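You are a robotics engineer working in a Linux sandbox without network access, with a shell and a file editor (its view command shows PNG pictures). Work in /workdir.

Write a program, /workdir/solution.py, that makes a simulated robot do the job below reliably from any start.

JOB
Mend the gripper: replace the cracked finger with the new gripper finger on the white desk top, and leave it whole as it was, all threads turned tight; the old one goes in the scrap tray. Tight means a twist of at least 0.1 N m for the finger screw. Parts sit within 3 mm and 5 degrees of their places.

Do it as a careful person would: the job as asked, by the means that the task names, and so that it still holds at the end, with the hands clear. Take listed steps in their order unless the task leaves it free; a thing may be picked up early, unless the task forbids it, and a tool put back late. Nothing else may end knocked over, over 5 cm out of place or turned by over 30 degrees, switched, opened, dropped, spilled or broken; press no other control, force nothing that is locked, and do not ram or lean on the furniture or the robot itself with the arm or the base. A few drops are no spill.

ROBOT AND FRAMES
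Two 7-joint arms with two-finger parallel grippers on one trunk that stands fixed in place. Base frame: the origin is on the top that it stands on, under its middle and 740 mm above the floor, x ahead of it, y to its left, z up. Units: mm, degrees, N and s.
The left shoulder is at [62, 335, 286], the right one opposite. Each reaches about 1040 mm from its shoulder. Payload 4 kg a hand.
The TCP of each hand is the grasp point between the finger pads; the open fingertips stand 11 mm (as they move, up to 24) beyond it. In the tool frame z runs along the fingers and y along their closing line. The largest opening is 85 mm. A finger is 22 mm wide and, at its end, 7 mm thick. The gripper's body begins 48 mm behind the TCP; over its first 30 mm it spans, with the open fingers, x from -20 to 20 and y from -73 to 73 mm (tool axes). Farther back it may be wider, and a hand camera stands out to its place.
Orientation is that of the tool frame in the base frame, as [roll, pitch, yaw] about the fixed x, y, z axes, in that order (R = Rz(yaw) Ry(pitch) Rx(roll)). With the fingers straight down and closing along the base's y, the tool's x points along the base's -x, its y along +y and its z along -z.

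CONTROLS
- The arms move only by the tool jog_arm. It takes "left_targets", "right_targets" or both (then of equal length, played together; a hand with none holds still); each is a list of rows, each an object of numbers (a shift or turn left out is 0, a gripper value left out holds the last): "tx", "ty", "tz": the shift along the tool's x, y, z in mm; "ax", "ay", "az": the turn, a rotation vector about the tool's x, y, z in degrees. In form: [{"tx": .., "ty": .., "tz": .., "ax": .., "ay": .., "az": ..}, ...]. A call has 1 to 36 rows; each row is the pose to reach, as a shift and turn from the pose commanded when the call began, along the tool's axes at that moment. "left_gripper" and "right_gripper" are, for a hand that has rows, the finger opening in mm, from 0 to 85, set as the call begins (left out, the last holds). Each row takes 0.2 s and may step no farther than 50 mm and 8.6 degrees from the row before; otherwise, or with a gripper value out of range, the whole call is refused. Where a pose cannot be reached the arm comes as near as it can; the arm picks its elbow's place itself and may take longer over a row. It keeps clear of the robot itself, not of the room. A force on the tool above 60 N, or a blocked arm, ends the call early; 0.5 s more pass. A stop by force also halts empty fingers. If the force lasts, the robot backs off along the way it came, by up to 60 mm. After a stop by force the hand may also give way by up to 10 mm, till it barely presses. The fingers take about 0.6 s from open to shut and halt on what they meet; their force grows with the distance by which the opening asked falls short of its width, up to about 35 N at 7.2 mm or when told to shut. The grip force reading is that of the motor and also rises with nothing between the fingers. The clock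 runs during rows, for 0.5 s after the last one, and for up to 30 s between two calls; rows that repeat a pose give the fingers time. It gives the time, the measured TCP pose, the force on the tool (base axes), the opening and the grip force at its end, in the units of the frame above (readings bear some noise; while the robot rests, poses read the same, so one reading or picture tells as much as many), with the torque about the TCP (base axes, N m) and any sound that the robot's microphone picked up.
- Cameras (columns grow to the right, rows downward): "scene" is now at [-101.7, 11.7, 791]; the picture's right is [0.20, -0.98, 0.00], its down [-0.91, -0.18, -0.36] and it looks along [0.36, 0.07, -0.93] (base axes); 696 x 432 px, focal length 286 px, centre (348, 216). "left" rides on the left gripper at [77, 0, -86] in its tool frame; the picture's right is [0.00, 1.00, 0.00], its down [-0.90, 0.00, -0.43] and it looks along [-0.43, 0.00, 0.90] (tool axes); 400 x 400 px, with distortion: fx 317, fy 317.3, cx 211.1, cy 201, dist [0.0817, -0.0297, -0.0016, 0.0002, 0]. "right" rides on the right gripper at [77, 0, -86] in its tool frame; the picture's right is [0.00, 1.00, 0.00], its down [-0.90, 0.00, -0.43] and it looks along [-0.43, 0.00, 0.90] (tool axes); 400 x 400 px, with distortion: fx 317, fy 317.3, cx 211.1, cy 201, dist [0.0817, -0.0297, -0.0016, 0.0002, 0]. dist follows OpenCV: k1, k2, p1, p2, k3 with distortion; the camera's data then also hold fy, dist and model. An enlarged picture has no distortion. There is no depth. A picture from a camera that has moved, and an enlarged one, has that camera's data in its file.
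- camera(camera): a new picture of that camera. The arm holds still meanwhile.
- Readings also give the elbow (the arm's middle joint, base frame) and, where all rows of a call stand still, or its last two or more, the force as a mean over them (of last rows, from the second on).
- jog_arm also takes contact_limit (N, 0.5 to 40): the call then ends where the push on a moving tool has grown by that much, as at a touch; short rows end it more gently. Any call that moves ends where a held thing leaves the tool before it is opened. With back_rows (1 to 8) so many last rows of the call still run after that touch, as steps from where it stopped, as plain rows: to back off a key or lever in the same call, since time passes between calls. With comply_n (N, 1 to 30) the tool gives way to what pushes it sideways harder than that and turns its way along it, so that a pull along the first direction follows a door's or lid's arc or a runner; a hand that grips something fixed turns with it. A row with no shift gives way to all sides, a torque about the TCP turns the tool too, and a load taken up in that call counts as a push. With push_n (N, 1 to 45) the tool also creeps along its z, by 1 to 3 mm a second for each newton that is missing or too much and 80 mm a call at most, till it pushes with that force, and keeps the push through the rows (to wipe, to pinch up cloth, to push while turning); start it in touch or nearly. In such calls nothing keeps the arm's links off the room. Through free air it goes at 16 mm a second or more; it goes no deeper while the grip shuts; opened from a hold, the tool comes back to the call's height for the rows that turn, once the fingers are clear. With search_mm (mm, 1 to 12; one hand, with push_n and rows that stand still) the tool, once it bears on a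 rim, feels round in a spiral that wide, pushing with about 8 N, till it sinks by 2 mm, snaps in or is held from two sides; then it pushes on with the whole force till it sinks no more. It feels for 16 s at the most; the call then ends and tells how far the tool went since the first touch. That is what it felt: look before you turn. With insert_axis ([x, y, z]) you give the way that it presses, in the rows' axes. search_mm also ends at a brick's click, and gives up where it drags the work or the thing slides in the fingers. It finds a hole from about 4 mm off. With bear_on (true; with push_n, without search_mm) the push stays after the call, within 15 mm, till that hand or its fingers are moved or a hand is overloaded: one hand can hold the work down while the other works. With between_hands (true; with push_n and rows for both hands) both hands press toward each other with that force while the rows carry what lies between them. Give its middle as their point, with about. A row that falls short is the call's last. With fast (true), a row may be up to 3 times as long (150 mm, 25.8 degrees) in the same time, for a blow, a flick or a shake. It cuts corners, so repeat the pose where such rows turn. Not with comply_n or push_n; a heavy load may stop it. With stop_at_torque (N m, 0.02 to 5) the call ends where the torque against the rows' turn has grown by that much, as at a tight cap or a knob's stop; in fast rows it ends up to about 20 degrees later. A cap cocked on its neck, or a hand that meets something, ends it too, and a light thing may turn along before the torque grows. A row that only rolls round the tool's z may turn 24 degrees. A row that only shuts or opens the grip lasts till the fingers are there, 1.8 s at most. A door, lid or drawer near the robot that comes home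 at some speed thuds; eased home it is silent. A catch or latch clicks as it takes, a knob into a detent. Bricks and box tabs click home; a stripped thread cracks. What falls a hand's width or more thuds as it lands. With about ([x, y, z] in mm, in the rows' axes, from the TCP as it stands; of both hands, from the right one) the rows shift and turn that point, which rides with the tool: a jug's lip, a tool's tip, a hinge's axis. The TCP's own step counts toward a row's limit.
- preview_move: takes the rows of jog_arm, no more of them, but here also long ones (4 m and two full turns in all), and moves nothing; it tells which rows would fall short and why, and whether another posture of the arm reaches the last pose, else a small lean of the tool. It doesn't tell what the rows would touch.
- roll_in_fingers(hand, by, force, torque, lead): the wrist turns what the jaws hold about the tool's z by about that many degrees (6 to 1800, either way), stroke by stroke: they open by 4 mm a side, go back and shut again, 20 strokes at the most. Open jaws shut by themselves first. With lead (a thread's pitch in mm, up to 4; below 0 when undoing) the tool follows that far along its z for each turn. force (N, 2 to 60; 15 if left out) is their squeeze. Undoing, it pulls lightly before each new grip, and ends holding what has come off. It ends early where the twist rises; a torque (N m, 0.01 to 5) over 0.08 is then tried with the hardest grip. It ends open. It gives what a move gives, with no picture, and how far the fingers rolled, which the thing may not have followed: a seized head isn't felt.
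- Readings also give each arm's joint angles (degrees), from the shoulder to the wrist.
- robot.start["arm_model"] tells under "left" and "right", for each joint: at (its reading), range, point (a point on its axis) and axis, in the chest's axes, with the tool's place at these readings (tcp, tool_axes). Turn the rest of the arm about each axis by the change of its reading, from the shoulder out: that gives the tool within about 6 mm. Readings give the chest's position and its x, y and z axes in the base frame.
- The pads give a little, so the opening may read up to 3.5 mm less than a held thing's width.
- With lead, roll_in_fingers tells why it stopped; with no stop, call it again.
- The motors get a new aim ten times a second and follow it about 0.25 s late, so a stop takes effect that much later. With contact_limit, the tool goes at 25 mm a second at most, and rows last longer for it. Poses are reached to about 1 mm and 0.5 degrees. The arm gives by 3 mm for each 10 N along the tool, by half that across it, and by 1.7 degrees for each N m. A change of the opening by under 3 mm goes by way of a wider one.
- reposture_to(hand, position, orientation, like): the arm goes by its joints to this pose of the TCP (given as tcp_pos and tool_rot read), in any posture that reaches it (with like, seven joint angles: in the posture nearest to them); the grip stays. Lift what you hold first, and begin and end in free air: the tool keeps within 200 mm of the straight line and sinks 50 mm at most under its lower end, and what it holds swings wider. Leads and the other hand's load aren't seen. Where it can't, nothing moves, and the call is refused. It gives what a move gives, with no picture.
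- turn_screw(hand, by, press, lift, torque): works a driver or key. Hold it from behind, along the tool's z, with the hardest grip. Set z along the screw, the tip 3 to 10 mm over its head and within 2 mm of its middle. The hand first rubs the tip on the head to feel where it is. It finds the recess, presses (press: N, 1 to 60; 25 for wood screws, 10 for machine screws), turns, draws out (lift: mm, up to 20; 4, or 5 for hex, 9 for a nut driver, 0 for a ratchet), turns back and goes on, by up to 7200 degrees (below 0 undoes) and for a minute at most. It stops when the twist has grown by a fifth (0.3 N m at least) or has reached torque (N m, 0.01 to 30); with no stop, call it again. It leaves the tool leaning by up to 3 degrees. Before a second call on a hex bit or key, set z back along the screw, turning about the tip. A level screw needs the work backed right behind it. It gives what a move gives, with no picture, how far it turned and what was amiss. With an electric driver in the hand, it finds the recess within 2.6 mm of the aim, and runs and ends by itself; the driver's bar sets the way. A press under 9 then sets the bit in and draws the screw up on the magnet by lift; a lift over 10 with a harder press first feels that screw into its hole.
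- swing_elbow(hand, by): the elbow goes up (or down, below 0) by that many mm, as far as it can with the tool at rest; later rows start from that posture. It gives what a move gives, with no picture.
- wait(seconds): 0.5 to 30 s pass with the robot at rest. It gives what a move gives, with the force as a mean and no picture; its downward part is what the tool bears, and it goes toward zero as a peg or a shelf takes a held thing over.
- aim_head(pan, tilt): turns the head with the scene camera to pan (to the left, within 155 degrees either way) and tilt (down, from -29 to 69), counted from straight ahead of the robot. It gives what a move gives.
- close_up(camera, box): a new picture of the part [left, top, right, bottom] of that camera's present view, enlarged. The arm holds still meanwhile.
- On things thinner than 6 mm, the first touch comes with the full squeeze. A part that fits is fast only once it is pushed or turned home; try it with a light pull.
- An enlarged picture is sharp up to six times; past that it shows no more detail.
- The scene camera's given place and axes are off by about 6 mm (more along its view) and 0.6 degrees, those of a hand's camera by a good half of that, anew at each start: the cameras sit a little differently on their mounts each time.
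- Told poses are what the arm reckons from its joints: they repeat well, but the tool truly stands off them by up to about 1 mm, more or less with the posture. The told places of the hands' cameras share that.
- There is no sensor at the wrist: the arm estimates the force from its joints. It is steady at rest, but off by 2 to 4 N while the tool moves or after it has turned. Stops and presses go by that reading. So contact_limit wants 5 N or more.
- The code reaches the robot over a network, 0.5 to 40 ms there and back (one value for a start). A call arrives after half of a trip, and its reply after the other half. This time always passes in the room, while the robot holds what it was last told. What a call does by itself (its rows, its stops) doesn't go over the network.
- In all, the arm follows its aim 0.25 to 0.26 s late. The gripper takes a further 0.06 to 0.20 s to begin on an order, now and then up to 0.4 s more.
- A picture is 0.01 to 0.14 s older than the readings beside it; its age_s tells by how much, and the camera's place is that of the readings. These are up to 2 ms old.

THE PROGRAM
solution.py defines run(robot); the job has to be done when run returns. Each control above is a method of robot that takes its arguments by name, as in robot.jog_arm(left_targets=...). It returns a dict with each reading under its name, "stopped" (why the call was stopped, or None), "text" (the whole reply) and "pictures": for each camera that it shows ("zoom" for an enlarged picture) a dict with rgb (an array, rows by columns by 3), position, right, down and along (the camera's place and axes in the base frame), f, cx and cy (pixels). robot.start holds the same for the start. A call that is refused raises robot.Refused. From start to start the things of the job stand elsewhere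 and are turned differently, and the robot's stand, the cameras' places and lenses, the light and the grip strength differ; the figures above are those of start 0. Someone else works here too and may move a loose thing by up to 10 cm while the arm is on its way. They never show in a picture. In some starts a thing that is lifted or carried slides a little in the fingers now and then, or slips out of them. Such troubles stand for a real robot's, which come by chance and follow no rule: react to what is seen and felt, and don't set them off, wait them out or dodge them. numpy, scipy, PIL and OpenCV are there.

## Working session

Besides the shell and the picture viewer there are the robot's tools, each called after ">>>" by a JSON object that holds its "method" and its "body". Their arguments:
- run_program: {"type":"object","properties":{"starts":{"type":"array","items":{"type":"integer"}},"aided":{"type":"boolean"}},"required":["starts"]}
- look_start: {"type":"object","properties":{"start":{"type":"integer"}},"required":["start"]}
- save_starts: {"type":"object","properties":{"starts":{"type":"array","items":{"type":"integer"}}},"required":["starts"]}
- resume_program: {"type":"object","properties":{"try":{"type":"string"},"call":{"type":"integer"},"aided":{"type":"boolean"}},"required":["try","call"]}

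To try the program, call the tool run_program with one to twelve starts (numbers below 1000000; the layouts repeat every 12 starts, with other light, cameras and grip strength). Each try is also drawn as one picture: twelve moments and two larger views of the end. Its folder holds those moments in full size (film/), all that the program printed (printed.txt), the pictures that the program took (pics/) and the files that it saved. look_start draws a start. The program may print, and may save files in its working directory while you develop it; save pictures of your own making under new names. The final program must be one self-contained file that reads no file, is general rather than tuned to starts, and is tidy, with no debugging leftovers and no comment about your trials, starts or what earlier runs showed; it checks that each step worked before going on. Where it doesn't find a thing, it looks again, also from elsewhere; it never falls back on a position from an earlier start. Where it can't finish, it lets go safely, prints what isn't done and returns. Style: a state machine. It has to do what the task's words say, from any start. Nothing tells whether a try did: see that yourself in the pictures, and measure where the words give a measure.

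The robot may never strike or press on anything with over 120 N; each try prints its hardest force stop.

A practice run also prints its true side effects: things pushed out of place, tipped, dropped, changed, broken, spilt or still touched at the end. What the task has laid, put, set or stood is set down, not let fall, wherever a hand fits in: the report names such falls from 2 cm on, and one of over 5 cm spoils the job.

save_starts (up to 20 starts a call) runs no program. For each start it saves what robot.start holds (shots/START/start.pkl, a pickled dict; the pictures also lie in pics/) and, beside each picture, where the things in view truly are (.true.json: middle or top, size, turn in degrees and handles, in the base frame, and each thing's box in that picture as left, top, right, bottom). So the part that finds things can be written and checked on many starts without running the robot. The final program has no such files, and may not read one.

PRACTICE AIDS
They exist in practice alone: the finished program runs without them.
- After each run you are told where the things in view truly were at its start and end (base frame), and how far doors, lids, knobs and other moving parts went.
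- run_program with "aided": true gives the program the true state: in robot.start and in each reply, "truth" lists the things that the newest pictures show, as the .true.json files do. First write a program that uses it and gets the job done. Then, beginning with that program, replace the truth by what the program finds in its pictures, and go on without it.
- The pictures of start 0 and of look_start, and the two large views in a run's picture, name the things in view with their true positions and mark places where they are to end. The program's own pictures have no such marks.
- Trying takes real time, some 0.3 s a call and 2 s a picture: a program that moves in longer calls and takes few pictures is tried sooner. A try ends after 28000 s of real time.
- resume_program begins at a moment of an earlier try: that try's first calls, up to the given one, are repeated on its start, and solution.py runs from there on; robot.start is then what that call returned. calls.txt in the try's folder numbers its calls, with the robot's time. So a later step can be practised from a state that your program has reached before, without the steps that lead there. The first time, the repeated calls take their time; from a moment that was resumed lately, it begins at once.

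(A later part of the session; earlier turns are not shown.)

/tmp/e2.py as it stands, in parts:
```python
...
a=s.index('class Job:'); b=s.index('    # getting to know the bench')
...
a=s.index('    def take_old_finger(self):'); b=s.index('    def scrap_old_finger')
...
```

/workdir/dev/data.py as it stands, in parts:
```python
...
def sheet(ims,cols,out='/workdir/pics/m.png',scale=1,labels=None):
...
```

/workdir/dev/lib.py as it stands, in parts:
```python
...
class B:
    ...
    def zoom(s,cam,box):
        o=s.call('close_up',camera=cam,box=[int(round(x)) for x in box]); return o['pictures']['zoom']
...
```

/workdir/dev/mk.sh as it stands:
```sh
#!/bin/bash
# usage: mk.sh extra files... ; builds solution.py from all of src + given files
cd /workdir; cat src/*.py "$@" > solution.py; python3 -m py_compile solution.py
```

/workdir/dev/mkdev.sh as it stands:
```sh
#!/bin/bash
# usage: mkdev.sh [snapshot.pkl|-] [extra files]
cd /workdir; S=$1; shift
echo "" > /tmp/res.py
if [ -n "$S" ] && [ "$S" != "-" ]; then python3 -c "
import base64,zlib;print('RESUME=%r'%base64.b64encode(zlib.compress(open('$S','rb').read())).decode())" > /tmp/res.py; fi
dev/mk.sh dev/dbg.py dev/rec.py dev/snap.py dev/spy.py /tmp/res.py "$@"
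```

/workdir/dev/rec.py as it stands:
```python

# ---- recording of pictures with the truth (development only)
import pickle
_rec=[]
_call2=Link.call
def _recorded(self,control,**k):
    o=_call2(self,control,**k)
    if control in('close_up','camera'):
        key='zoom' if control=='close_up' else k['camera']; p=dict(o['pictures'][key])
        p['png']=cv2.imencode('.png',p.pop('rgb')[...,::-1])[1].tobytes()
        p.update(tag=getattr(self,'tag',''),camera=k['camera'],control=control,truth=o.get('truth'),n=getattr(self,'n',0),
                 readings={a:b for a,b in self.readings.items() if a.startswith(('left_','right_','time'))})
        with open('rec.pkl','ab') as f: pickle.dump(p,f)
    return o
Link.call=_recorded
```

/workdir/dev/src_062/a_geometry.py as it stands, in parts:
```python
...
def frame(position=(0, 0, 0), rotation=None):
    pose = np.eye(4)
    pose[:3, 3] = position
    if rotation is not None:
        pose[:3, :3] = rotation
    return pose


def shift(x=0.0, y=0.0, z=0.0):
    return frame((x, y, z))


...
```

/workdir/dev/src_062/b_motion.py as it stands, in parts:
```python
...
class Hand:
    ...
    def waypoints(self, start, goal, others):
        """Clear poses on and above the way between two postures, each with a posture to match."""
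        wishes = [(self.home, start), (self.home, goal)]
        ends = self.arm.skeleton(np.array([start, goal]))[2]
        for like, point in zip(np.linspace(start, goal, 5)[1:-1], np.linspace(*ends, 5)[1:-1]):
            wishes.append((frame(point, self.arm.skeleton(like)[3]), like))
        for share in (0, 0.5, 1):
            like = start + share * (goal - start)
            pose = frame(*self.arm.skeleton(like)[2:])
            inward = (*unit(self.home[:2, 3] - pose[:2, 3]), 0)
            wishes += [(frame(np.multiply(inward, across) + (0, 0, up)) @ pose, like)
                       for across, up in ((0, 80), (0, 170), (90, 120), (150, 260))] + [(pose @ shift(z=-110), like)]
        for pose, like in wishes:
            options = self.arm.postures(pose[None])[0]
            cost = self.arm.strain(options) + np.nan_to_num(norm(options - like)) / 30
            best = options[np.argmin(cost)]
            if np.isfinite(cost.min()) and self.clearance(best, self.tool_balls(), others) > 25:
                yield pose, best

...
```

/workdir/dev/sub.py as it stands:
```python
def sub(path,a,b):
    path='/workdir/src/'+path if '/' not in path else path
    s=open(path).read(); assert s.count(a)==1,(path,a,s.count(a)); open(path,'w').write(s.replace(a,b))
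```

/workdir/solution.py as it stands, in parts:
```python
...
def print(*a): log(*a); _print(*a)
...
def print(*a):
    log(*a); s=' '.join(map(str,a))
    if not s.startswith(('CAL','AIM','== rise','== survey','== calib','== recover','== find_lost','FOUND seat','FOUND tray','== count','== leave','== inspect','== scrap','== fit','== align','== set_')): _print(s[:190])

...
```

View /workdir/runs/062_start106/film.png

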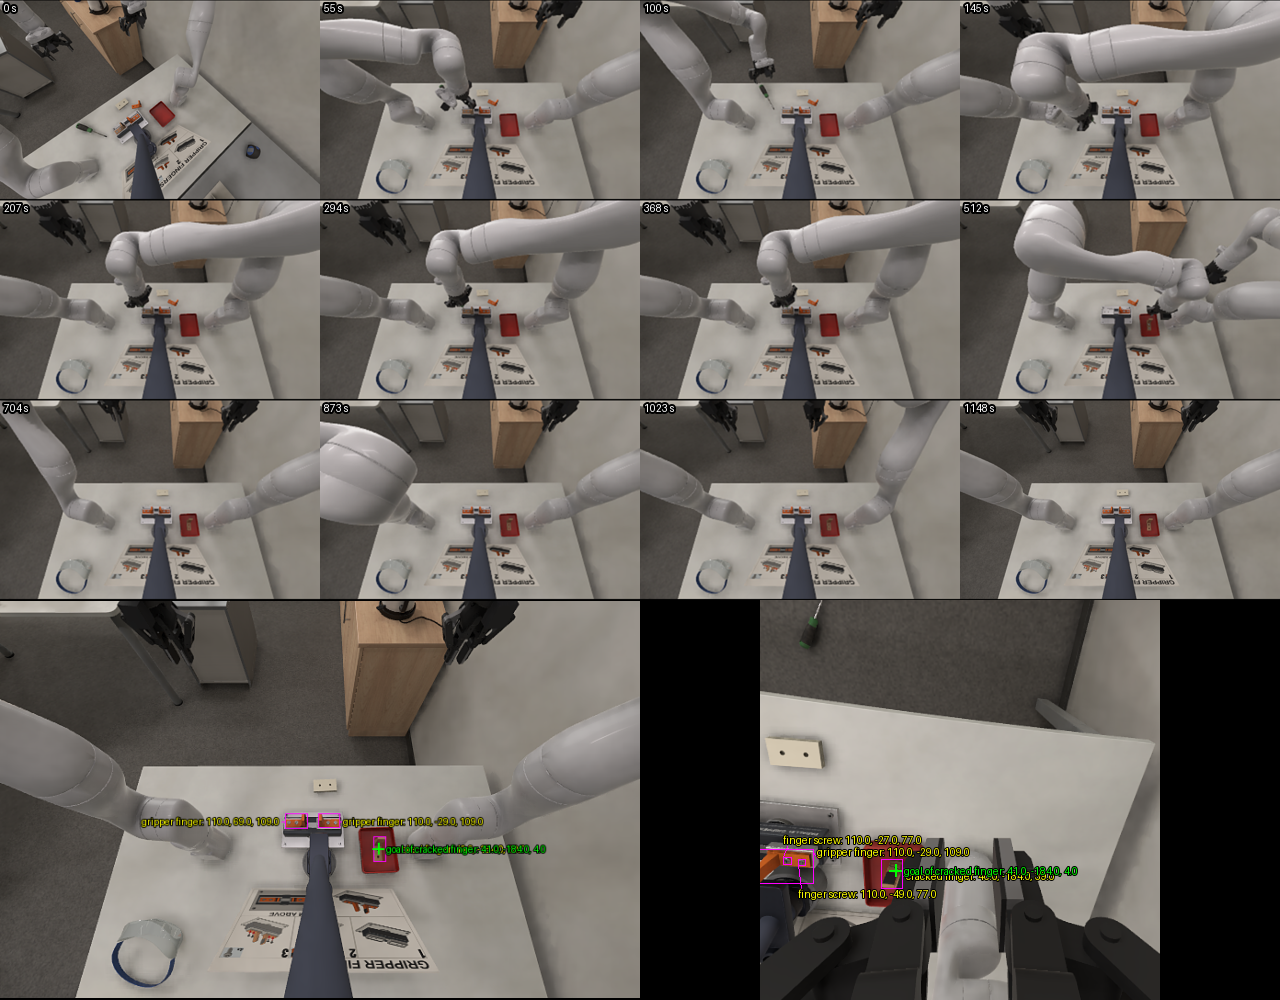

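```bash
cd /workdir && cat /tmp/stop.py; cat dev/snap.py | head -50; python3 - <<'E'
import sys; sys.path.insert(0,'dev')
from sub import sub
sub('b_motion.py','''            wishes += [(frame(np.multiply(inward, across) + (0, 0, up)) @ pose, like)
                       for across, up in ((0, 80), (0, 170), (90, 120), (150, 260))] + [(pose @ shift(z=-110), like)]
''','''            wishes += [(frame(np.multiply(inward, across) + (0, 0, up)) @ pose, like)
                       for across, up in ((0, 80), (0, 170), (80, 40), (90, 120), (150, 260))]
            wishes.append((pose @ shift(z=-110), like))
''')
E
cat dev/q2.py | head -40; ls runs/062_start106/snap*
```

```text
STOP_AT=('tighten_screws',)

# ---- snapshots for resume_program (development only)
import pickle,io,base64,zlib,traceback,time as _time
class _P(pickle.Pickler):
    def persistent_id(s,o):
        if o is s.robot: return 'robot'
        if isinstance(o,type) and globals().get(o.__name__) is o and o.__module__==Hand.__module__: return o.__name__
class _U(pickle.Unpickler):
    def persistent_load(s,k): return s.robot if k=='robot' else globals()[k]
def _snap(job):
    L=job.bench.link; L.readings.pop('pictures',None); f=io.BytesIO(); p=_P(f); p.robot=L.robot; p.dump(job)
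    open('snap_%04d_%s.pkl'%(getattr(L,'n',0),job.state),'wb').write(f.getvalue())
def _wrap(name):
    f=getattr(Job,name)
    def g(self):
        L=self.bench.link
        if self.state==name:
            print('== %s call %d t %.0f cpu %.0f'%(name,getattr(L,'n',0),L.readings['time_s'],_time.process_time())); L.tag=name; _snap(self)
            if name in STOP_AT: return 'done'
        return f(self)
    setattr(Job,name,g)
STOP_AT=(); RESUME=None; PATCH=None
for _n,_f in list(vars(Job).items()):
    if callable(_f) and getattr(_f,'__code__',None) and _f.__code__.co_argcount==1 and _n not in('run','decide','finished','steps','next_step','efforts') and not _n.startswith('_'): _wrap(_n)
def run(robot):
    if RESUME:
        u=_U(io.BytesIO(zlib.decompress(base64.b64decode(RESUME)))); u.robot=robot; job=u.load(); job.bench.link.readings.update(robot.start); upgrade(job)
    else: job=Job(robot)
    if PATCH: PATCH(job)
    try: job.run()
    except Exception: print(traceback.format_exc()[-900:])
    print('end call',job.bench.link.n,'t',job.bench.link.readings['time_s'])
def upgrade(job):
    b=job.bench; r=b.room
    if hasattr(job,'filled'): return
    if not hasattr(r,'remote'):
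        r.remote=np.full(GROUND.shape[:2],1e4); r.bare=np.zeros(GROUND.shape[:2])
        keep={k:v for k,v in r.things.items() if k!='old finger' or ground_under(b.places[k])!=74}; r.things={k:v for k,v in keep.items() if k in('seat','tray')}; r.things['g']=r.ground[:3]; r.claim(r.things); r.things=keep
        for t in keep: r.claim([t],15)
        for p in np.array(b.bare,float): r.bare=np.maximum(r.bare,48-norm(GROUND-p))
        b.bare=r.bare
    b.lost=set(job.lost); job.filled=set(job.moved); job.left=set(BOTH); job.done.add('count_screws'); job.stages=set()
    d=job.driver
    for h in b.hands:
        h.stopover=None; h.grasp=None; h.__dict__.pop('load',None)
        if h.held=='screwdriver': h.grasp=d.rear_grasp if d.neck_grasp is None else Grasp(d.neck_grasp,27)
        elif h.held: h.grasp=Grasp(job.grasp,22.5)
_up=upgrade
def upgrade(job):
    _up(job); b=job.bench
# offline walk through the travels of a whole job: where the parked hand goes, and the legs
exec(open('/workdir/dev/p3.py').read().split("def row")[0])
def fake(b):
    def rep(self,target,joints):
        path=self.arm.skeleton(np.linspace(self.joints,joints,11))[2]
        if self.held: LOG.append((self.held[:6],path[-1].round().astype(int).tolist(),'xmax %d'%path[:,0].max(),int(norm(np.diff(path,axis=0)).sum())))
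        put(self,target,joints); return True
    Hand.reposture=rep
def put(h,pose,joints):
    r=h.link.readings; r[h.name+'_joint angles']=joints; r[h.name+'_tcp_pos']=pose[:3,3]; r[h.name+'_tool_rot']=Rotation.from_matrix(pose[:3,:3]).as_euler('xyz',degrees=True); h.aim=pose
def row(k):
    global LOG; LOG=[]
    J,b=bench_for(k); d=J.driver; fake(b)
    def op(h,o): b.link.readings[h.name+'_opening']=o
    p=best(grab(b,J.pick_driver)(b.places['screwdriver'])); pk=p.hand; w=pk.other; d.home=b.places['screwdriver']; b.room.things.pop('screwdriver')
    put(pk,p.poses[2],p.joints[2]); pk.held='screwdriver'; pk.grasp=p.detail; op(pk,27)
    neck,rear=d.meeting(pk,pk.grasp); pk.go(neck.poses[1],neck.joints[1:]); op(w,55); w.travel(rear.poses[0],rear.joints[0]); put(w,rear.poses[1],rear.joints[1]); pk.held=None; w.held='screwdriver'; w.grasp=d.rear_grasp; op(w,33); put(pk,neck.poses[0],neck.joints[0]); op(pk,46)
    LOG.append('|hover'); wk=cheapest(d.work_options(w),''); w.go(wk.poses[0],wk.joints); put(w,wk.poses[1],wk.joints[1])
    LOG.append('|old'); o=best(grab(b,J.take_old_finger)(b.places['seat'])); h=o.hand; h.go(o.poses[0],o.joints); put(h,o.poses[2],o.joints[2])
    place=min(J.tray_places(b.places['tray']),key=lambda c:c[0]+way_down(h,c[1],o.detail,['old finger']).cost)[1]
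    h.held='old finger'; h.grasp=o.detail; t=way_down(h,place,o.detail,['old finger']); h.go(t.poses[0],t.joints); h.held=None; put(h,t.poses[2],t.joints[2]); b.note('old finger',place)
    LOG.append('|new'); n=best(J.new_finger_ways(b.places['new finger']))
    if np.isfinite(n.cost):
        h=n.hand; h.go(n.poses[0],n.joints); put(h,n.poses[2],n.joints[2]); b.room.things.pop('new finger'); h.held='new finger'; h.grasp=n.detail; t=way_down(h,b.seats[h],n.detail,['seat']); h.go(t.poses[0],t.joints); h.held=None
    b.room.things.pop('new finger',None); b.note('new finger',b.places['seat'])
    for i in (1,0):
        LOG.append('|screw'); s=best(J.screw_ways(place,i)); h=s.hand; h.go(s.poses[0],s.joints); put(h,s.poses[2],s.joints[2]); h.held='screw'; h.grasp=s.detail; op(h,11); t=J.way_to_seat(h,'screw',s.detail); h.go(t.poses[0],t.joints); h.held=None; J.filled.add(i)
    LOG.append('|hover'); w.go(wk.poses[0],wk.joints); put(w,wk.poses[1],wk.joints[1])
    g=cheapest(d.ways_home(pk),'').detail; neck,rear=d.meeting(pk,g); LOG.append('|back'); w.go(rear.poses[1],rear.joints[1:]); pk.travel(neck.poses[0],neck.joints[0]); put(pk,neck.poses[1],neck.joints[1]); w.held=None; put(w,rear.poses[0],rear.joints[0]); pk.held='screwdriver'; pk.grasp=g
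    t=d.way_home(pk,g); pk.go(t.poses[0],t.joints)
    tot={}
    for l in LOG:
        if not isinstance(l,str): tot[l[0]]=tot.get(l[0],0)+l[3]
    return k,tot,' '.join(l if isinstance(l,str) else '%s%s'%(l[1],l[2][4:]) for l in LOG if isinstance(l,str) or l[0]=='screwd' or len(sys.argv)>1)
def safe(k):
    try: return row(k)
    except Trouble as t: return k,repr(t),LOG
from multiprocessing import Pool
for r in Pool(2).imap(safe,range(12)): print(*r)
runs/062_start106/snap_0000_rise.pkl
runs/062_start106/snap_0005_survey.pkl
runs/062_start106/snap_0013_calibrate.pkl
runs/062_start106/snap_0038_pick_driver.pkl
runs/062_start106/snap_0049_pass_driver.pkl
runs/062_start106/snap_0059_undo_screws.pkl
runs/062_start106/snap_0213_take_old_finger.pkl
runs/062_start106/snap_0228_scrap_old_finger.pkl
runs/062_start106/snap_0238_take_new_finger.pkl
runs/062_start106/snap_0248_fit_new_finger.pkl
runs/062_start106/snap_0256_align_new_finger.pkl
runs/062_start106/snap_0258_take_screw.pkl
runs/062_start106/snap_0273_set_screw.pkl
runs/062_start106/snap_0290_count_screws.pkl
runs/062_start106/snap_0292_take_screw.pkl
runs/062_start106/snap_0308_set_screw.pkl
runs/062_start106/snap_0317_count_screws.pkl
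runs/062_start106/snap_0319_tighten_screws.pkl
runs/062_start106/snap_0323_recover.pkl
runs/062_start106/snap_0324_find_lost.pkl
runs/062_start106/snap_0373_find_lost.pkl
runs/062_start106/snap_0373_recover.pkl
runs/062_start106/snap_0422_find_lost.pkl
runs/062_start106/snap_0422_recover.pkl
runs/062_start106/snap_0471_find_lost.pkl
runs/062_start106/snap_0471_give_up.pkl
runs/062_start106/snap_0471_recover.pkl
runs/062_start106/snap_0520_find_lost.pkl
runs/062_start106/snap_0520_recover.pkl
runs/062_start106/snap_0569_find_lost.pkl
runs/062_start106/snap_0569_recover.pkl
runs/062_start106/snap_0618_give_up.pkl
runs/062_start106/snap_0618_recover.pkl
```

```bash
cd /workdir && timeout 250 python3 dev/q2.py | cut -c1-330; cat > /tmp/stop.py <<'E'
STOP_AT=('undo_screws',)
def PATCH(job): job.driver.drags=[0.0]; job.visits.clear(); job.state='decide'; job.rounds=1
E
dev/mkdev.sh runs/061_start106/snap_0070_find_lost.pkl /tmp/stop.py
```

```text
multiprocessing.pool.RemoteTraceback: 
"""
Traceback (most recent call last):
  File "/workdir/dev/q2.py", line 36, in safe
    try: return row(k)
                ~~~^^^
  File "/workdir/dev/q2.py", line 15, in row
    p=best(grab(b,J.pick_driver)(b.places['screwdriver'])); pk=p.hand; w=pk.other; d.home=b.places['screwdriver']; b.room.things.pop('screwdriver')
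           ~~~~^^^^^^^^^^^^^^^^^
  File "<string>", line 7, in grab
  File "/workdir/src/g_job.py", line 192, in pick_driver
    self.driver.pick_up(lambda hand, _: efforts[hand.other])
    ~~~~~~~~~~~~~~~~~~~^^^^^^^^^^^^^^^^^^^^^^^^^^^^^^^^^^^^^
  File "/workdir/src/f_driver.py", line 125, in pick_up
    self.bench.fetch("screwdriver", onward, self.lift)
    ~~~~~~~~~~~~~~~~^^^^^^^^^^^^^^^^^^^^^^^^^^^^^^^^^^
TypeError: grab.<locals>.fetch() takes 2 positional arguments but 3 were given
"""

The above exception was the direct cause of the following exception:

Traceback (most recent call last):
  File "/workdir/dev/q2.py", line 39, in <module>
    for r in Pool(2).imap(safe,range(12)): print(*r)
             ~~~~~~~~~~~~^^^^^^^^^^^^^^^^
TypeError: grab.<locals>.fetch() takes 2 positional arguments but 3 were given
```

>>> {"method": "resume_program", "body": {"try": "061_start106", "call": 70, "aided": true}}

```text
start 106: the program ran to its end; ended at 305 s after 78 calls; force stops 0; side effects: gr driver is still touched; picture: runs/063_start106/film.png
truly, at the start (base frame, mm): gripper finger middle [193.0, -88.0, 35.0], turned 64.0 degrees; gripper finger middle [110.0, -29.0, 109.0], turned -90.0 degrees; cracked finger middle [110.0, 69.0, 109.0], turned 90.0 degrees; scrap tray top [41.0, -184.0, 4.0], turned -178.0 degrees; screw holder middle [266.0, -21.0, 7.0], turned 93.0 degrees; cross screwdriver middle [233.0, 220.0, 15.0], turned -148.0 degrees
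truly, at the end (base frame, mm): gripper finger middle [193.0, -88.0, 35.0], turned 64.0 degrees; gripper finger middle [110.0, -29.0, 109.0], turned -90.0 degrees; finger screw middle [110.0, 67.0, 77.0], turned 90.0 degrees; cracked finger middle [110.0, 69.0, 109.0], turned 90.0 degrees; scrap tray top [41.0, -184.0, 4.0], turned -178.0 degrees; cross screwdriver middle [212.0, 21.0, 220.0], turned 60.0 degrees; screw holder middle [266.0, -21.0, 7.0], turned 93.0 degrees; scrap tray middle [41.0, -184.0, 14.0], turned -178.0 degrees; leaflet middle [-167.0, -8.0, 133.0], turned 90.0 degrees
FIT 0.88 [110.62  66.09 108.51] [-0.82  0.2  -0.53]
== pick_driver call 82 t 167 cpu 3
GOT screwdriver right DRIVER_GRASPS[14] op 26.9 at [35. 87. 68.] stopover [243.6 116.4  17.7] yaw 135.0 tilt 3
== stop_over call 91 t 198 cpu 16
== pick_driver call 100 t 211 cpu 17
GOT screwdriver left DRIVER_GRASPS[30] op 27.2 at [189. 179.  29.] stopover False
== pass_driver call 112 t 234 cpu 18
pass_driver: the screwdriver has slipped out of the fingers
FIT 0.98 [163.05 295.24  15.12] [ 0.11 -0.99 -0.02]
== pick_driver call 127 t 268 cpu 24
GOT screwdriver left DRIVER_GRASPS[40] op 27.2 at [173. 202.  28.] stopover False
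== pass_driver call 137 t 282 cpu 25
== undo_screws call 148 t 305 cpu 26
Not done: undo the screws; put the cracked finger in the scrap tray; fit the new finger; align the new finger; put both screws in the new finger; tighten both screws; check that both screws 
end call 148 t 305.4
```

```bash
cd /workdir && sed -n 1,75p src/a_geometry.py; dev/mk.sh; wc solution.py; grep -n -E "print\(|open\(|truth|pickle|start [0-9]|TODO|debug" solution.py; python3 -m pyflakes solution.py 2>&1 | head; awk 'length>120' solution.py
```

```text
"""Mends a gripper: replaces its cracked finger with a new one and turns the screws tight.

One hand holds the screwdriver from behind and undoes both screws of the cracked finger. That finger goes to the
scrap tray with the loose screws still in it, the new one is put on its seat, and the screws are carried back one
by one and tightened until a torque stop ends the turn. Last, the screwdriver is laid back where it was found.

The file is built up in this order: geometry, the arms, the pictures, the parts, the bench, the screwdriver, and
the state machine that does the job.
"""

import contextlib
import functools
import itertools
from collections import Counter, namedtuple

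import cv2
import numpy as np
from scipy import ndimage
from scipy.optimize import least_squares, minimize
from scipy.sparse.csgraph import dijkstra
from scipy.spatial.transform import Rotation


class Trouble(Exception):
    """A step did not work; the state machine decides what follows."""


class Refusal(Trouble):
    """The robot refused a call, and nothing moved."""


class FellShort(Trouble):
    """A hand has come only near to its aim."""


class Blocked(Trouble):
    """An arm has found no way to its aim and stands in free air."""


class Missing(Trouble):
    """A thing has been looked for everywhere in vain."""


class Slip(Trouble):
    """The held thing has left the fingers."""

    def __init__(self, thing, where):
        super().__init__(f"the {thing} has slipped out of the fingers")
        self.thing, self.where = thing, where


class HandNeeded(Exception):
    """The hand that holds the screwdriver is needed for something else."""


# ---------------------------------------------------------------- geometry
# Poses are 4x4 matrices in the base frame; lengths in mm, angles in degrees.

def frame(position=(0, 0, 0), rotation=None):
    pose = np.eye(4)
    pose[:3, 3] = position
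    if rotation is not None:
        pose[:3, :3] = rotation
    return pose


def shift(x=0.0, y=0.0, z=0.0):
    return frame((x, y, z))


def turn(x=0.0, y=0.0, z=0.0):
    return frame(rotation=Rotation.from_rotvec([x, y, z], degrees=True).as_matrix())


def level(position, yaw):
  2316  13358 115537 solution.py
1913:        print(f"Not done: {'; '.join(left)}." if left else "The gripper is mended.")
1969:        print(f"{self.state}: {trouble}")
python3.13: No module named pyflakes
```

```bash
cd /workdir && python3 - <<'E'
import ast,re
s=open('solution.py').read(); t=ast.parse(s)
names=[n.name for n in ast.walk(t) if isinstance(n,(ast.FunctionDef,ast.ClassDef))]
for n in t.body:
    if isinstance(n,ast.Assign):
        for x in ast.walk(n.targets[0]):
            if isinstance(x,ast.Name): names.append(x.id)
    if isinstance(n,(ast.Import,ast.ImportFrom)): names+=[(a.asname or a.name) for a in n.names]
print([n for n in set(names) if len(re.findall(r'\b'+re.escape(n)+r'\b',s))<2])
attrs=set(re.findall(r'self\.(\w+)\s*(?:,[^=\n]*)?=',s)); print([a for a in attrs if len(re.findall(r'\.'+a+r'\b',s))<2])
E
```

```text
[]
[]
```

```bash
cd /workdir && rm -rf dev/src_064 && cp -r src dev/src_064 && cp solution.py dev/clean_064.py && md5sum solution.py
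```

```text
40041092f4ac7cbc8aebeb82d63f36c8  solution.py
```

>>> {"method": "run_program", "body": {"starts": [124,125,126,127,128,129,130,131,132,133,134,135]}}

```text
start 124: the program ran to its end; ended at 1034 s after 524 calls; force stops 0; side effects: none; picture: runs/064_start124/film.png
truly, at the start (base frame, mm): gripper finger middle [113.0, 12.0, 35.0], turned -32.0 degrees; gripper finger middle [190.0, -71.0, 109.0], turned 90.0 degrees; cracked finger middle [190.0, -169.0, 109.0], turned -90.0 degrees; scrap tray top [238.0, 148.0, 4.0], turned -106.0 degrees; leaflet middle [470.0, -38.0, 133.0], turned -80.0 degrees; cross screwdriver middle [261.0, -330.0, 15.0], turned -7.0 degrees; safety goggles middle [530.0, -560.0, 37.0], turned -105.0 degrees; scrap tray middle [238.0, 148.0, 14.0], turned -106.0 degrees
truly, at the end (base frame, mm): gripper finger middle [190.0, -169.0, 109.0], turned -90.0 degrees; gripper finger middle [190.0, -71.0, 109.0], turned 90.0 degrees; cracked finger middle [239.0, 149.0, 39.0], turned -60.0 degrees; scrap tray top [238.0, 148.0, 4.0], turned -106.0 degrees
The gripper is mended.

start 125: the program ran to its end; ended at 1421 s after 730 calls; force stops 6, the hardest at 87 N; side effects: none; picture: runs/064_start125/film.png
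truly, at the start (base frame, mm): gripper finger middle [79.0, 186.0, 35.0], turned -1.0 degrees; gripper finger middle [190.0, 29.0, 109.0], turned 90.0 degrees; cracked finger middle [190.0, -69.0, 109.0], turned -90.0 degrees; scrap tray top [242.0, 201.0, 4.0], turned -80.0 degrees; leaflet middle [479.0, -56.0, 133.0], turned -83.0 degrees; tape measure middle [760.0, 440.0, 33.0], turned 115.0 degrees; cross screwdriver middle [239.0, -158.0, 15.0], turned 26.0 degrees; scrap tray middle [242.0, 201.0, 14.0], turned -80.0 degrees
truly, at the end (base frame, mm): gripper finger middle [190.0, -69.0, 109.0], turned -90.0 degrees; gripper finger middle [190.0, 29.0, 109.0], turned 90.0 degrees; finger screw middle [190.0, -67.0, 77.0], turned 162.0 degrees; finger screw middle [190.0, -89.0, 77.0], turned -120.0 degrees; cracked finger middle [247.0, 201.0, 39.0], turned -31.0 degrees; scrap tray top [242.0, 201.0, 4.0], turned -80.0 degrees; leaflet middle [479.0, -56.0, 133.0], turned -83.0 degrees; safety goggles middle [530.0, -460.0, 37.0], turned -105.0 degrees
ped out of the fingers
pick_driver: the right hand was stopped: stopped in row 2 (right hand): the force on the tool passed its limit at 60 N (the readings are from after the stop); the commanded pose is now the measured one
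recover: the right hand was stopped: stopped in row 3 (right hand): the force on the tool passed its limit at 74 N (the readings are from after the stop); the commanded pose is now the measured one
pass_driver: the screwdriver has slipped out of the fingers
pick_driver: the right hand was stopped: stopped in row 2 (right hand): the force on the tool passed its limit at 68 N (the readings are from after the stop); the commanded pose is now the measured one
recover: the screwdriver has slipped out of the fingers
pick_driver: the left hand was stopped: stopped in row 3 (left hand): the arm was blocked; the commanded pose is now the measured one
recover: the left hand was stopped: stopped in row 3 (left hand): the arm was blocked; the commanded pose is now the measured one
pass_driver: the screwdriver has slipped out of the fingers
pick_driver: the left hand was stopped: stopped in row 3 (left hand): the arm was blocked; the commanded pose is now the measured one
recover: the left hand was stopped: stopped in row 3 (left hand): the arm was blocked; the commanded pose is now the measured one
pass_driver: the left hand was stopped: stopped (left hand): the arm was blocked; the commanded pose is now the measured one
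recover: the left hand was stopped: stopped in row 3 (left hand): the arm was blocked; the commanded pose is now the measured one
pass_driver: the left hand was stopped: stopped (left hand): the arm was blocked; the commanded pose is now the measured one
recover: the left hand was stopped: stopped in row 3 (left hand): the arm was blocked; the commanded pose is now the measured one
pass_driver: the left hand was stopped: stopped (left hand): the arm was blocked; the commanded pose is now the measured one
recover: the left hand was stopped: stopped in row 3 (left hand): the arm was blocked; the commanded pose is now the measured one
pass_driver: the screwdriver has slipped out of the fingers
pick_driver: the left hand was stopped: stopped in row 3 (left hand): the arm was blocked; the commanded pose is now the measured one
recover: the left hand was stopped: stopped in row 3 (left hand): the arm was blocked; the commanded pose is now the measured one
lay_driver: the screwdriver has slipped out of the fingers
The gripper is mended.

start 126: the program ran to its end; ended at 1090 s after 572 calls; force stops 0; side effects: none; picture: runs/064_start126/film.png
truly, at the start (base frame, mm): gripper finger middle [126.0, 57.0, 35.0], turned -124.0 degrees; gripper finger middle [190.0, -71.0, 109.0], turned 90.0 degrees; cracked finger middle [190.0, -169.0, 109.0], turned -90.0 degrees; scrap tray top [253.0, 94.0, 4.0], turned 113.0 degrees; leaflet middle [499.0, -184.0, 133.0], turned -101.0 degrees; safety goggles middle [530.0, -560.0, 37.0], turned -105.0 degrees; cross screwdriver middle [226.0, -271.0, 15.0], turned -25.0 degrees; scrap tray middle [253.0, 94.0, 14.0], turned 113.0 degrees
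truly, at the end (base frame, mm): gripper finger middle [190.0, -169.0, 109.0], turned -90.0 degrees; gripper finger middle [190.0, -71.0, 109.0], turned 90.0 degrees; cracked finger middle [254.0, 95.0, 39.0], turned -29.0 degrees; scrap tray top [253.0, 93.0, 4.0], turned 113.0 degrees
undo_screws: the screw does not come up
The gripper is mended.

start 127: the program ran to its end; ended at 1023 s after 524 calls; force stops 0; side effects: none; picture: runs/064_start127/film.png
truly, at the start (base frame, mm): gripper finger middle [83.0, 78.0, 35.0], turned -1.0 degrees; gripper finger middle [140.0, -21.0, 109.0], turned 90.0 degrees; cracked finger middle [140.0, -119.0, 109.0], turned -90.0 degrees; scrap tray top [208.0, 186.0, 4.0], turned -101.0 degrees; leaflet middle [442.0, -60.0, 133.0], turned -80.0 degrees; scrap tray middle [208.0, 186.0, 14.0], turned -101.0 degrees; safety goggles middle [480.0, -510.0, 37.0], turned -105.0 degrees; leaflet middle [791.0, -70.0, 133.0], turned 90.0 degrees; tape measure middle [710.0, 390.0, 33.0], turned 115.0 degrees
truly, at the end (base frame, mm): gripper finger middle [140.0, -119.0, 109.0], turned -90.0 degrees; gripper finger middle [140.0, -21.0, 109.0], turned 90.0 degrees; finger screw middle [140.0, -23.0, 77.0], turned -90.0 degrees; finger screw middle [140.0, -117.0, 77.0], turned 105.0 degrees; finger screw middle [140.0, -139.0, 77.0], turned 91.0 degrees; cracked finger middle [206.0, 191.0, 39.0], turned -30.0 degrees; scrap tray top [208.0, 186.0, 4.0], turned -101.0 degrees
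The gripper is mended.

start 128: the program ran to its end; ended at 1154 s after 596 calls; force stops 0; side effects: none; picture: runs/064_start128/film.png
truly, at the start (base frame, mm): gripper finger middle [530.0, -202.0, 35.0], turned 33.0 degrees; gripper finger middle [410.0, 71.0, 109.0], turned -90.0 degrees; finger screw middle [410.0, 73.0, 77.0], turned 90.0 degrees; finger screw middle [410.0, 51.0, 77.0], turned 90.0 degrees; finger screw middle [410.0, 167.0, 77.0], turned 90.0 degrees; finger screw middle [410.0, 189.0, 77.0], turned 90.0 degrees; cracked finger middle [410.0, 169.0, 109.0], turned 90.0 degrees; scrap tray top [370.0, -132.0, 4.0], turned 91.0 degrees; scrap tray middle [370.0, -132.0, 14.0], turned 91.0 degrees; cross screwdriver middle [408.0, 358.0, 15.0], turned -173.0 degrees; leaflet middle [189.0, 39.0, 133.0], turned 87.0 degrees; screw holder middle [564.0, 54.0, 7.0], turned 64.0 degrees
truly, at the end (base frame, mm): gripper finger middle [410.0, 169.0, 109.0], turned 90.0 degrees; gripper finger middle [410.0, 71.0, 109.0], turned -90.0 degrees; finger screw middle [410.0, 73.0, 77.0], turned 90.0 degrees; finger screw middle [410.0, 51.0, 77.0], turned 90.0 degrees; finger screw middle [410.0, 167.0, 77.0], turned 71.0 degrees; finger screw middle [410.0, 189.0, 77.0], turned -34.0 degrees; cracked finger middle [368.0, -134.0, 39.0], turned 31.0 degrees; scrap tray top [371.0, -132.0, 4.0], turned 91.0 degrees; cross screwdriver middle [391.0, 370.0, 15.0], turned -172.0 degrees
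tighten_screws: the screw does not go in
lay_driver: the screwdriver has slipped out of the fingers
The gripper is mended.

start 129: the program ran to its end; ended at 1538 s after 819 calls; force stops 0; side effects: gr driver on the floor; picture: runs/064_start129/film.png
truly, at the start (base frame, mm): gripper finger middle [98.0, 194.0, 35.0], turned 15.0 degrees; gripper finger middle [190.0, 29.0, 109.0], turned 90.0 degrees; cracked finger middle [190.0, -69.0, 109.0], turned -90.0 degrees; scrap tray top [243.0, 173.0, 4.0], turned -105.0 degrees; leaflet middle [460.0, -114.0, 133.0], turned -98.0 degrees; scrap tray middle [243.0, 173.0, 14.0], turned -105.0 degrees; cross screwdriver middle [210.0, -186.0, 15.0], turned -13.0 degrees; tape measure middle [760.0, 440.0, 33.0], turned 115.0 degrees
truly, at the end (base frame, mm): gripper finger middle [190.0, -69.0, 109.0], turned -90.0 degrees; gripper finger middle [190.0, 29.0, 109.0], turned 90.0 degrees; finger screw middle [190.0, -67.0, 77.0], turned -167.0 degrees; finger screw middle [190.0, -89.0, 77.0], turned 175.0 degrees; cracked finger middle [244.0, 171.0, 39.0], turned -32.0 degrees; scrap tray top [243.0, 173.0, 4.0], turned -105.0 degrees; leaflet middle [460.0, -115.0, 133.0], turned -98.0 degrees; safety goggles middle [530.0, -460.0, 37.0], turned -105.0 degrees
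undo_screws: the screwdriver has slipped out of the fingers
pass_driver: the screwdriver has slipped out of the fingers
check_screws: the screwdriver has slipped out of the fingers
find_lost: the screwdriver is nowhere to be seen
find_lost: the screwdriver is nowhere to be seen
find_lost: the screwdriver is nowhere to be seen
find_lost: the screwdriver is nowhere to be seen
find_lost: the screwdriver is nowhere to be seen
find_lost: the screwdriver is nowhere to be seen
Not done: check that both screws are tight; check the work; put the screwdriver back.

start 130: the program ran to its end; ended at 1071 s after 523 calls; force stops 0; side effects: none; picture: runs/064_start130/film.png
truly, at the start (base frame, mm): gripper finger middle [193.0, -88.0, 35.0], turned 63.0 degrees; gripper finger middle [110.0, -29.0, 109.0], turned -90.0 degrees; cracked finger middle [110.0, 69.0, 109.0], turned 90.0 degrees; scrap tray top [41.0, -184.0, 4.0], turned -178.0 degrees; screw holder middle [266.0, -21.0, 7.0], turned 93.0 degrees
truly, at the end (base frame, mm): gripper finger middle [110.0, 69.0, 109.0], turned 90.0 degrees; gripper finger middle [110.0, -29.0, 109.0], turned -90.0 degrees; finger screw middle [110.0, -27.0, 77.0], turned 90.0 degrees; finger screw middle [110.0, -49.0, 77.0], turned 90.0 degrees; cracked finger middle [42.0, -188.0, 39.0], turned -150.0 degrees; scrap tray top [41.0, -184.0, 4.0], turned -178.0 degrees; cross screwdriver middle [236.0, 221.0, 15.0], turned -149.0 degrees
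The gripper is mended.

start 131: the program ran to its end; ended at 1115 s after 553 calls; force stops 0; side effects: none; picture: runs/064_start131/film.png
truly, at the start (base frame, mm): gripper finger middle [222.0, -95.0, 35.0], turned -131.0 degrees; gripper finger middle [110.0, -29.0, 109.0], turned -90.0 degrees; cracked finger middle [110.0, 69.0, 109.0], turned 90.0 degrees; scrap tray top [53.0, -170.0, 4.0], turned 95.0 degrees; screw holder middle [244.0, 67.0, 7.0], turned 103.0 degrees; cross screwdriver middle [226.0, 225.0, 15.0], turned 161.0 degrees
truly, at the end (base frame, mm): gripper finger middle [110.0, 69.0, 109.0], turned 90.0 degrees; gripper finger middle [110.0, -29.0, 109.0], turned -90.0 degrees; finger screw middle [110.0, -27.0, 77.0], turned 90.0 degrees; finger screw middle [110.0, -49.0, 77.0], turned 90.0 degrees; cracked finger middle [46.0, -169.0, 39.0], turned 150.0 degrees; scrap tray top [53.0, -170.0, 4.0], turned 95.0 degrees; cross screwdriver middle [226.0, 224.0, 15.0], turned 161.0 degrees
The gripper is mended.

start 132: the program ran to its end; ended at 1163 s after 786 calls; force stops 0; side effects: none; picture: runs/064_start132/film.png
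truly, at the start (base frame, mm): gripper finger middle [174.0, -121.0, 35.0], turned 86.0 degrees; gripper finger middle [110.0, -29.0, 109.0], turned -90.0 degrees; cracked finger middle [110.0, 69.0, 109.0], turned 90.0 degrees; scrap tray top [44.0, -176.0, 4.0], turned 39.0 degrees; screw holder middle [248.0, 50.0, 7.0], turned 54.0 degrees
truly, at the end (base frame, mm): gripper finger middle [174.0, -121.0, 35.0], turned 86.0 degrees; gripper finger middle [110.0, -29.0, 109.0], turned -90.0 degrees; finger screw middle [110.0, -27.0, 77.0], turned 90.0 degrees; finger screw middle [110.0, -49.0, 77.0], turned 90.0 degrees; cracked finger middle [110.0, 69.0, 109.0], turned 90.0 degrees; scrap tray top [44.0, -176.0, 4.0], turned 39.0 degrees
undo_screws: the screw does not come up
undo_screws: the screwdriver does not find the recess
undo_screws: the screwdriver has left the recess
undo_screws: the screwdriver does not find the recess
undo_screws: the screwdriver does not find the recess
undo_screws: the screwdriver does not find the recess
undo_screws: the screwdriver does not find the recess
undo_screws: the screwdriver has left the recess
undo_screws: the screwdriver has left the recess
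undo_screws: the screwdriver has left the recess
undo_screws: the screwdriver does not find the recess
undo_screws: the screwdriver does not find the recess
Not done: undo the screws; put the cracked finger in the scrap tray; fit the new finger; align the new finger; put both screws in the new finger; tighten both screws; check that both screws are tight; check the work.

start 133: the program ran to its end; ended at 1030 s after 535 calls; force stops 0; side effects: none; picture: runs/064_start133/film.png
truly, at the start (base frame, mm): gripper finger middle [44.0, 112.0, 35.0], turned -66.0 degrees; gripper finger middle [190.0, 29.0, 109.0], turned 90.0 degrees; cracked finger middle [190.0, -69.0, 109.0], turned -90.0 degrees; scrap tray top [213.0, 232.0, 4.0], turned -92.0 degrees; leaflet middle [464.0, -40.0, 133.0], turned -83.0 degrees; cross screwdriver middle [209.0, -229.0, 15.0], turned -33.0 degrees; scrap tray middle [213.0, 232.0, 14.0], turned -92.0 degrees; screw holder middle [91.0, -64.0, 7.0], turned -70.0 degrees
truly, at the end (base frame, mm): gripper finger middle [190.0, -69.0, 109.0], turned -90.0 degrees; gripper finger middle [190.0, 29.0, 109.0], turned 90.0 degrees; finger screw middle [190.0, -67.0, 77.0], turned 151.0 degrees; finger screw middle [190.0, -89.0, 77.0], turned 80.0 degrees; cracked finger middle [211.0, 234.0, 39.0], turned -31.0 degrees; scrap tray top [213.0, 232.0, 4.0], turned -92.0 degrees; leaflet middle [464.0, -40.0, 133.0], turned -83.0 degrees; safety goggles middle [530.0, -460.0, 37.0], turned -105.0 degrees
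The gripper is mended.

start 134: the program ran to its end; ended at 977 s after 514 calls; force stops 0; side effects: none; picture: runs/064_start134/film.png
truly, at the start (base frame, mm): gripper finger middle [116.0, -109.0, 35.0], turned -176.0 degrees; gripper finger middle [190.0, -171.0, 109.0], turned 90.0 degrees; cracked finger middle [190.0, -269.0, 109.0], turned -90.0 degrees; scrap tray top [246.0, 14.0, 4.0], turned -85.0 degrees; leaflet middle [485.0, -238.0, 133.0], turned -83.0 degrees; safety goggles middle [530.0, -660.0, 37.0], turned -105.0 degrees; cross screwdriver middle [189.0, -438.0, 15.0], turned -2.0 degrees; scrap tray middle [246.0, 14.0, 14.0], turned -85.0 degrees
truly, at the end (base frame, mm): gripper finger middle [190.0, -269.0, 109.0], turned -90.0 degrees; gripper finger middle [190.0, -171.0, 109.0], turned 90.0 degrees; finger screw middle [190.0, -151.0, 77.0], turned -90.0 degrees; finger screw middle [190.0, -267.0, 77.0], turned -128.0 degrees; finger screw middle [190.0, -289.0, 77.0], turned 133.0 degrees; cracked finger middle [246.0, 14.0, 39.0], turned -151.0 degrees; scrap tray top [246.0, 14.0, 4.0], turned -85.0 degrees; cross screwdriver middle [186.0, -438.0, 15.0], turned -2.0 degrees
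The gripper is mended.

start 135: the program ran to its end; ended at 1122 s after 564 calls; force stops 0; side effects: none; picture: runs/064_start135/film.png
truly, at the start (base frame, mm): gripper finger middle [309.0, -158.0, 35.0], turned -145.0 degrees; gripper finger middle [190.0, -171.0, 109.0], turned 90.0 degrees; cracked finger middle [190.0, -269.0, 109.0], turned -90.0 degrees; scrap tray top [211.0, 25.0, 4.0], turned 62.0 degrees; leaflet middle [512.0, -175.0, 133.0], turned -81.0 degrees; safety goggles middle [530.0, -660.0, 37.0], turned -105.0 degrees; cross screwdriver middle [110.0, -446.0, 15.0], turned -23.0 degrees
truly, at the end (base frame, mm): gripper finger middle [190.0, -269.0, 109.0], turned -90.0 degrees; gripper finger middle [190.0, -171.0, 109.0], turned 90.0 degrees; finger screw middle [190.0, -151.0, 77.0], turned -90.0 degrees; finger screw middle [190.0, -267.0, 77.0], turned -170.0 degrees; finger screw middle [190.0, -289.0, 77.0], turned -74.0 degrees; cracked finger middle [206.0, 32.0, 39.0], turned 150.0 degrees; scrap tray top [211.0, 25.0, 4.0], turned 62.0 degrees
The gripper is mended.
```

```bash
cd /workdir; ls runs/064_start132; sed -n 58,135p runs/064_start132/calls.txt | cut -c1-220
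```

```text
calls.txt
film
film.png
pics
printed.txt
solution.py
58 131.8 s jog_arm
59 134.7 s reposture_to
60 140.0 s reposture_to
61 142.5 s reposture_to
62 144.6 s reposture_to
63 145.8 s reposture_to
64 146.7 s jog_arm
65 146.8 s close_up
66 148.3 s jog_arm
67 148.3 s close_up
68 150.1 s jog_arm
69 150.1 s close_up
70 150.1 s close_up
71 151.3 s jog_arm
72 152.2 s jog_arm
73 154.6 s jog_arm
74 155.4 s jog_arm
75 156.1 s jog_arm
76 156.8 s jog_arm
77 157.7 s jog_arm
78 157.7 s close_up
79 160.3 s jog_arm
80 161.2 s jog_arm
81 164.1 s jog_arm
82 167.4 s jog_arm
83 168.4 s jog_arm
84 171.4 s jog_arm
85 174.7 s jog_arm
86 175.7 s jog_arm
87 178.6 s jog_arm
88 182.1 s jog_arm
89 183.0 s jog_arm
90 185.9 s jog_arm
91 189.3 s jog_arm
92 190.2 s jog_arm
93 193.1 s jog_arm
94 196.4 s jog_arm
95 197.4 s jog_arm
96 200.3 s jog_arm
97 203.6 s jog_arm
98 204.6 s jog_arm
99 207.5 s jog_arm
100 210.8 s jog_arm
101 211.7 s jog_arm
102 214.7 s jog_arm
103 218.0 s jog_arm
104 218.9 s jog_arm
105 221.8 s jog_arm
106 225.2 s jog_arm
107 226.1 s jog_arm
108 229.0 s jog_arm
109 232.3 s jog_arm
110 233.3 s jog_arm
111 236.2 s jog_arm
112 239.5 s jog_arm
113 240.5 s jog_arm
114 243.4 s jog_arm
115 246.7 s jog_arm
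116 247.7 s jog_arm
117 250.6 s jog_arm
118 253.9 s jog_arm
119 254.8 s jog_arm
120 257.9 s jog_arm
121 261.2 s jog_arm
122 262.1 s jog_arm
123 265.1 s jog_arm
124 268.4 s jog_arm
125 269.3 s jog_arm
126 272.2 s jog_arm
127 275.6 s jog_arm
128 276.5 s jog_arm
129 279.5 s jog_arm
130 282.8 s jog_arm
131 283.7 s jog_arm
132 286.6 s jog_arm
133 290.1 s jog_arm
134 291.2 s jog_arm
135 294.4 s jog_arm
```

View /workdir/runs/064_start132/film.png

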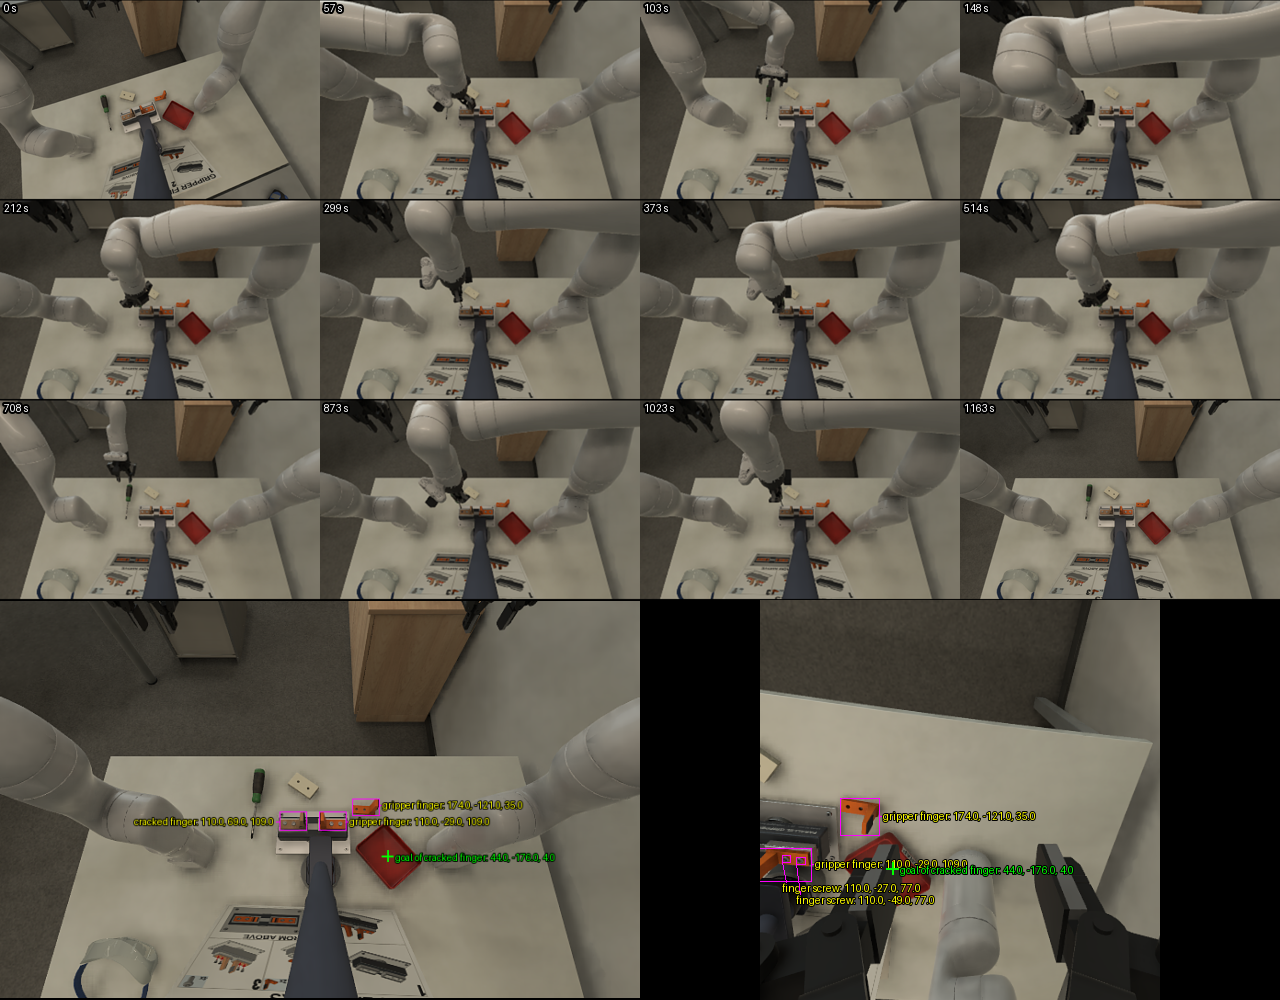

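```bash
cd /workdir && ls runs/064_start132/pics/*.png | awk -F/ '{print $NF}' | tr '\n' ' ' | cut -c1-1200; echo; sed -n 135,200p runs/064_start132/calls.txt | awk '{printf "%s:%s:%s ",$1,$2,substr($4,1,3)}'; python3 - <<'E'
import sys,glob; sys.path.insert(0,'/workdir/dev')
from data import *
fs=sorted(glob.glob('/workdir/runs/064_start132/pics/*zoom.png')); fs=[f for f in fs if 60<=int(f.split('/')[-1][:3])<=330][:24]
sheet([cv2.imread(f)[...,::-1] for f in fs],6,scale=0.55,labels=[f.split('/')[-1][:3] for f in fs])
E
```

```text
000_left.png 000_right.png 000_scene.png 008_zoom.png 009_zoom.png 010_zoom.png 011_zoom.png 012_zoom.png 013_zoom.png 014_zoom.png 017_zoom.png 020_zoom.png 022_zoom.png 025_zoom.png 028_zoom.png 030_zoom.png 035_zoom.png 037_zoom.png 040_zoom.png 042_zoom.png 045_zoom.png 047_zoom.png 053_zoom.png 055_zoom.png 082_zoom.png 085_zoom.png 087_zoom.png 088_zoom.png 097_zoom.png 171_zoom.png 173_zoom.png 175_zoom.png 177_zoom.png 179_zoom.png 181_zoom.png 182_zoom.png 212_zoom.png 214_zoom.png 216_zoom.png 217_zoom.png 226_zoom.png 242_zoom.png 244_zoom.png 246_zoom.png 247_zoom.png 255_zoom.png 266_zoom.png 268_zoom.png 270_zoom.png 272_zoom.png 273_zoom.png 303_zoom.png 305_zoom.png 307_zoom.png 308_zoom.png 317_zoom.png 349_zoom.png 351_zoom.png 353_zoom.png 354_zoom.png 362_zoom.png 394_zoom.png 397_zoom.png 399_zoom.png 400_zoom.png 408_zoom.png 440_zoom.png 442_zoom.png 444_zoom.png 445_zoom.png 488_zoom.png 492_zoom.png 494_zoom.png 515_zoom.png 517_zoom.png 519_zoom.png 520_zoom.png 528_zoom.png 560_zoom.png 562_zoom.png 564_zoom.png 565_zoom.png 573_zoom.png 594_zoom.png 596_zoom.png 598_zoom.png 599_zoom.png 607_zoom.png 628_zoom.png 630_zoom.png 632_zoom.png 633_zoom.png 66

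135:294.4:jog 136:295.1:jog 137:296.2:jog 138:298.9:rep 139:300.2:rep 140:301.3:jog 141:301.3:clo 142:303.1:jog 143:303.1:clo 144:304.6:jog 145:304.7:clo 146:305.8:jog 147:305.9:clo 148:307.4:jog 149:307.4:clo 150:309.4:jog 151:309.4:clo 152:309.4:clo 153:312.0:rep 154:314.2:rep 155:315.0:jog 156:320.1:rep 157:323.0:rep 158:323.7:jog 159:327.0:jog 160:328.1:jog 161:329.1:jog 162:330.2:jog 163:333.8:rep 164:335.1:rep 165:335.9:jog 166:339.2:rep 167:340.0:jog 168:343.9:jog 169:346.6:jog 170:347.8:jog 171:348.9:jog 172:349.8:jog 173:353.0:rep 174:357.8:rep 175:360.3:rep 176:362.4:rep 177:363.7:rep 178:364.7:jog 179:364.7:clo 180:366.2:jog 181:366.3:clo 182:368.0:jog 183:368.0:clo 184:368.1:clo 185:369.4:jog 186:370.3:jog 187:372.9:jog 188:373.6:jog 189:374.4:jog 190:375.1:jog 191:375.8:jog 192:375.9:clo 193:378.4:jog 194:379.3:jog 195:380.3:jog 196:381.2:jog 197:382.1:jog 198:383.0:jog 199:384.0:jog 200:384.9:jog 
```

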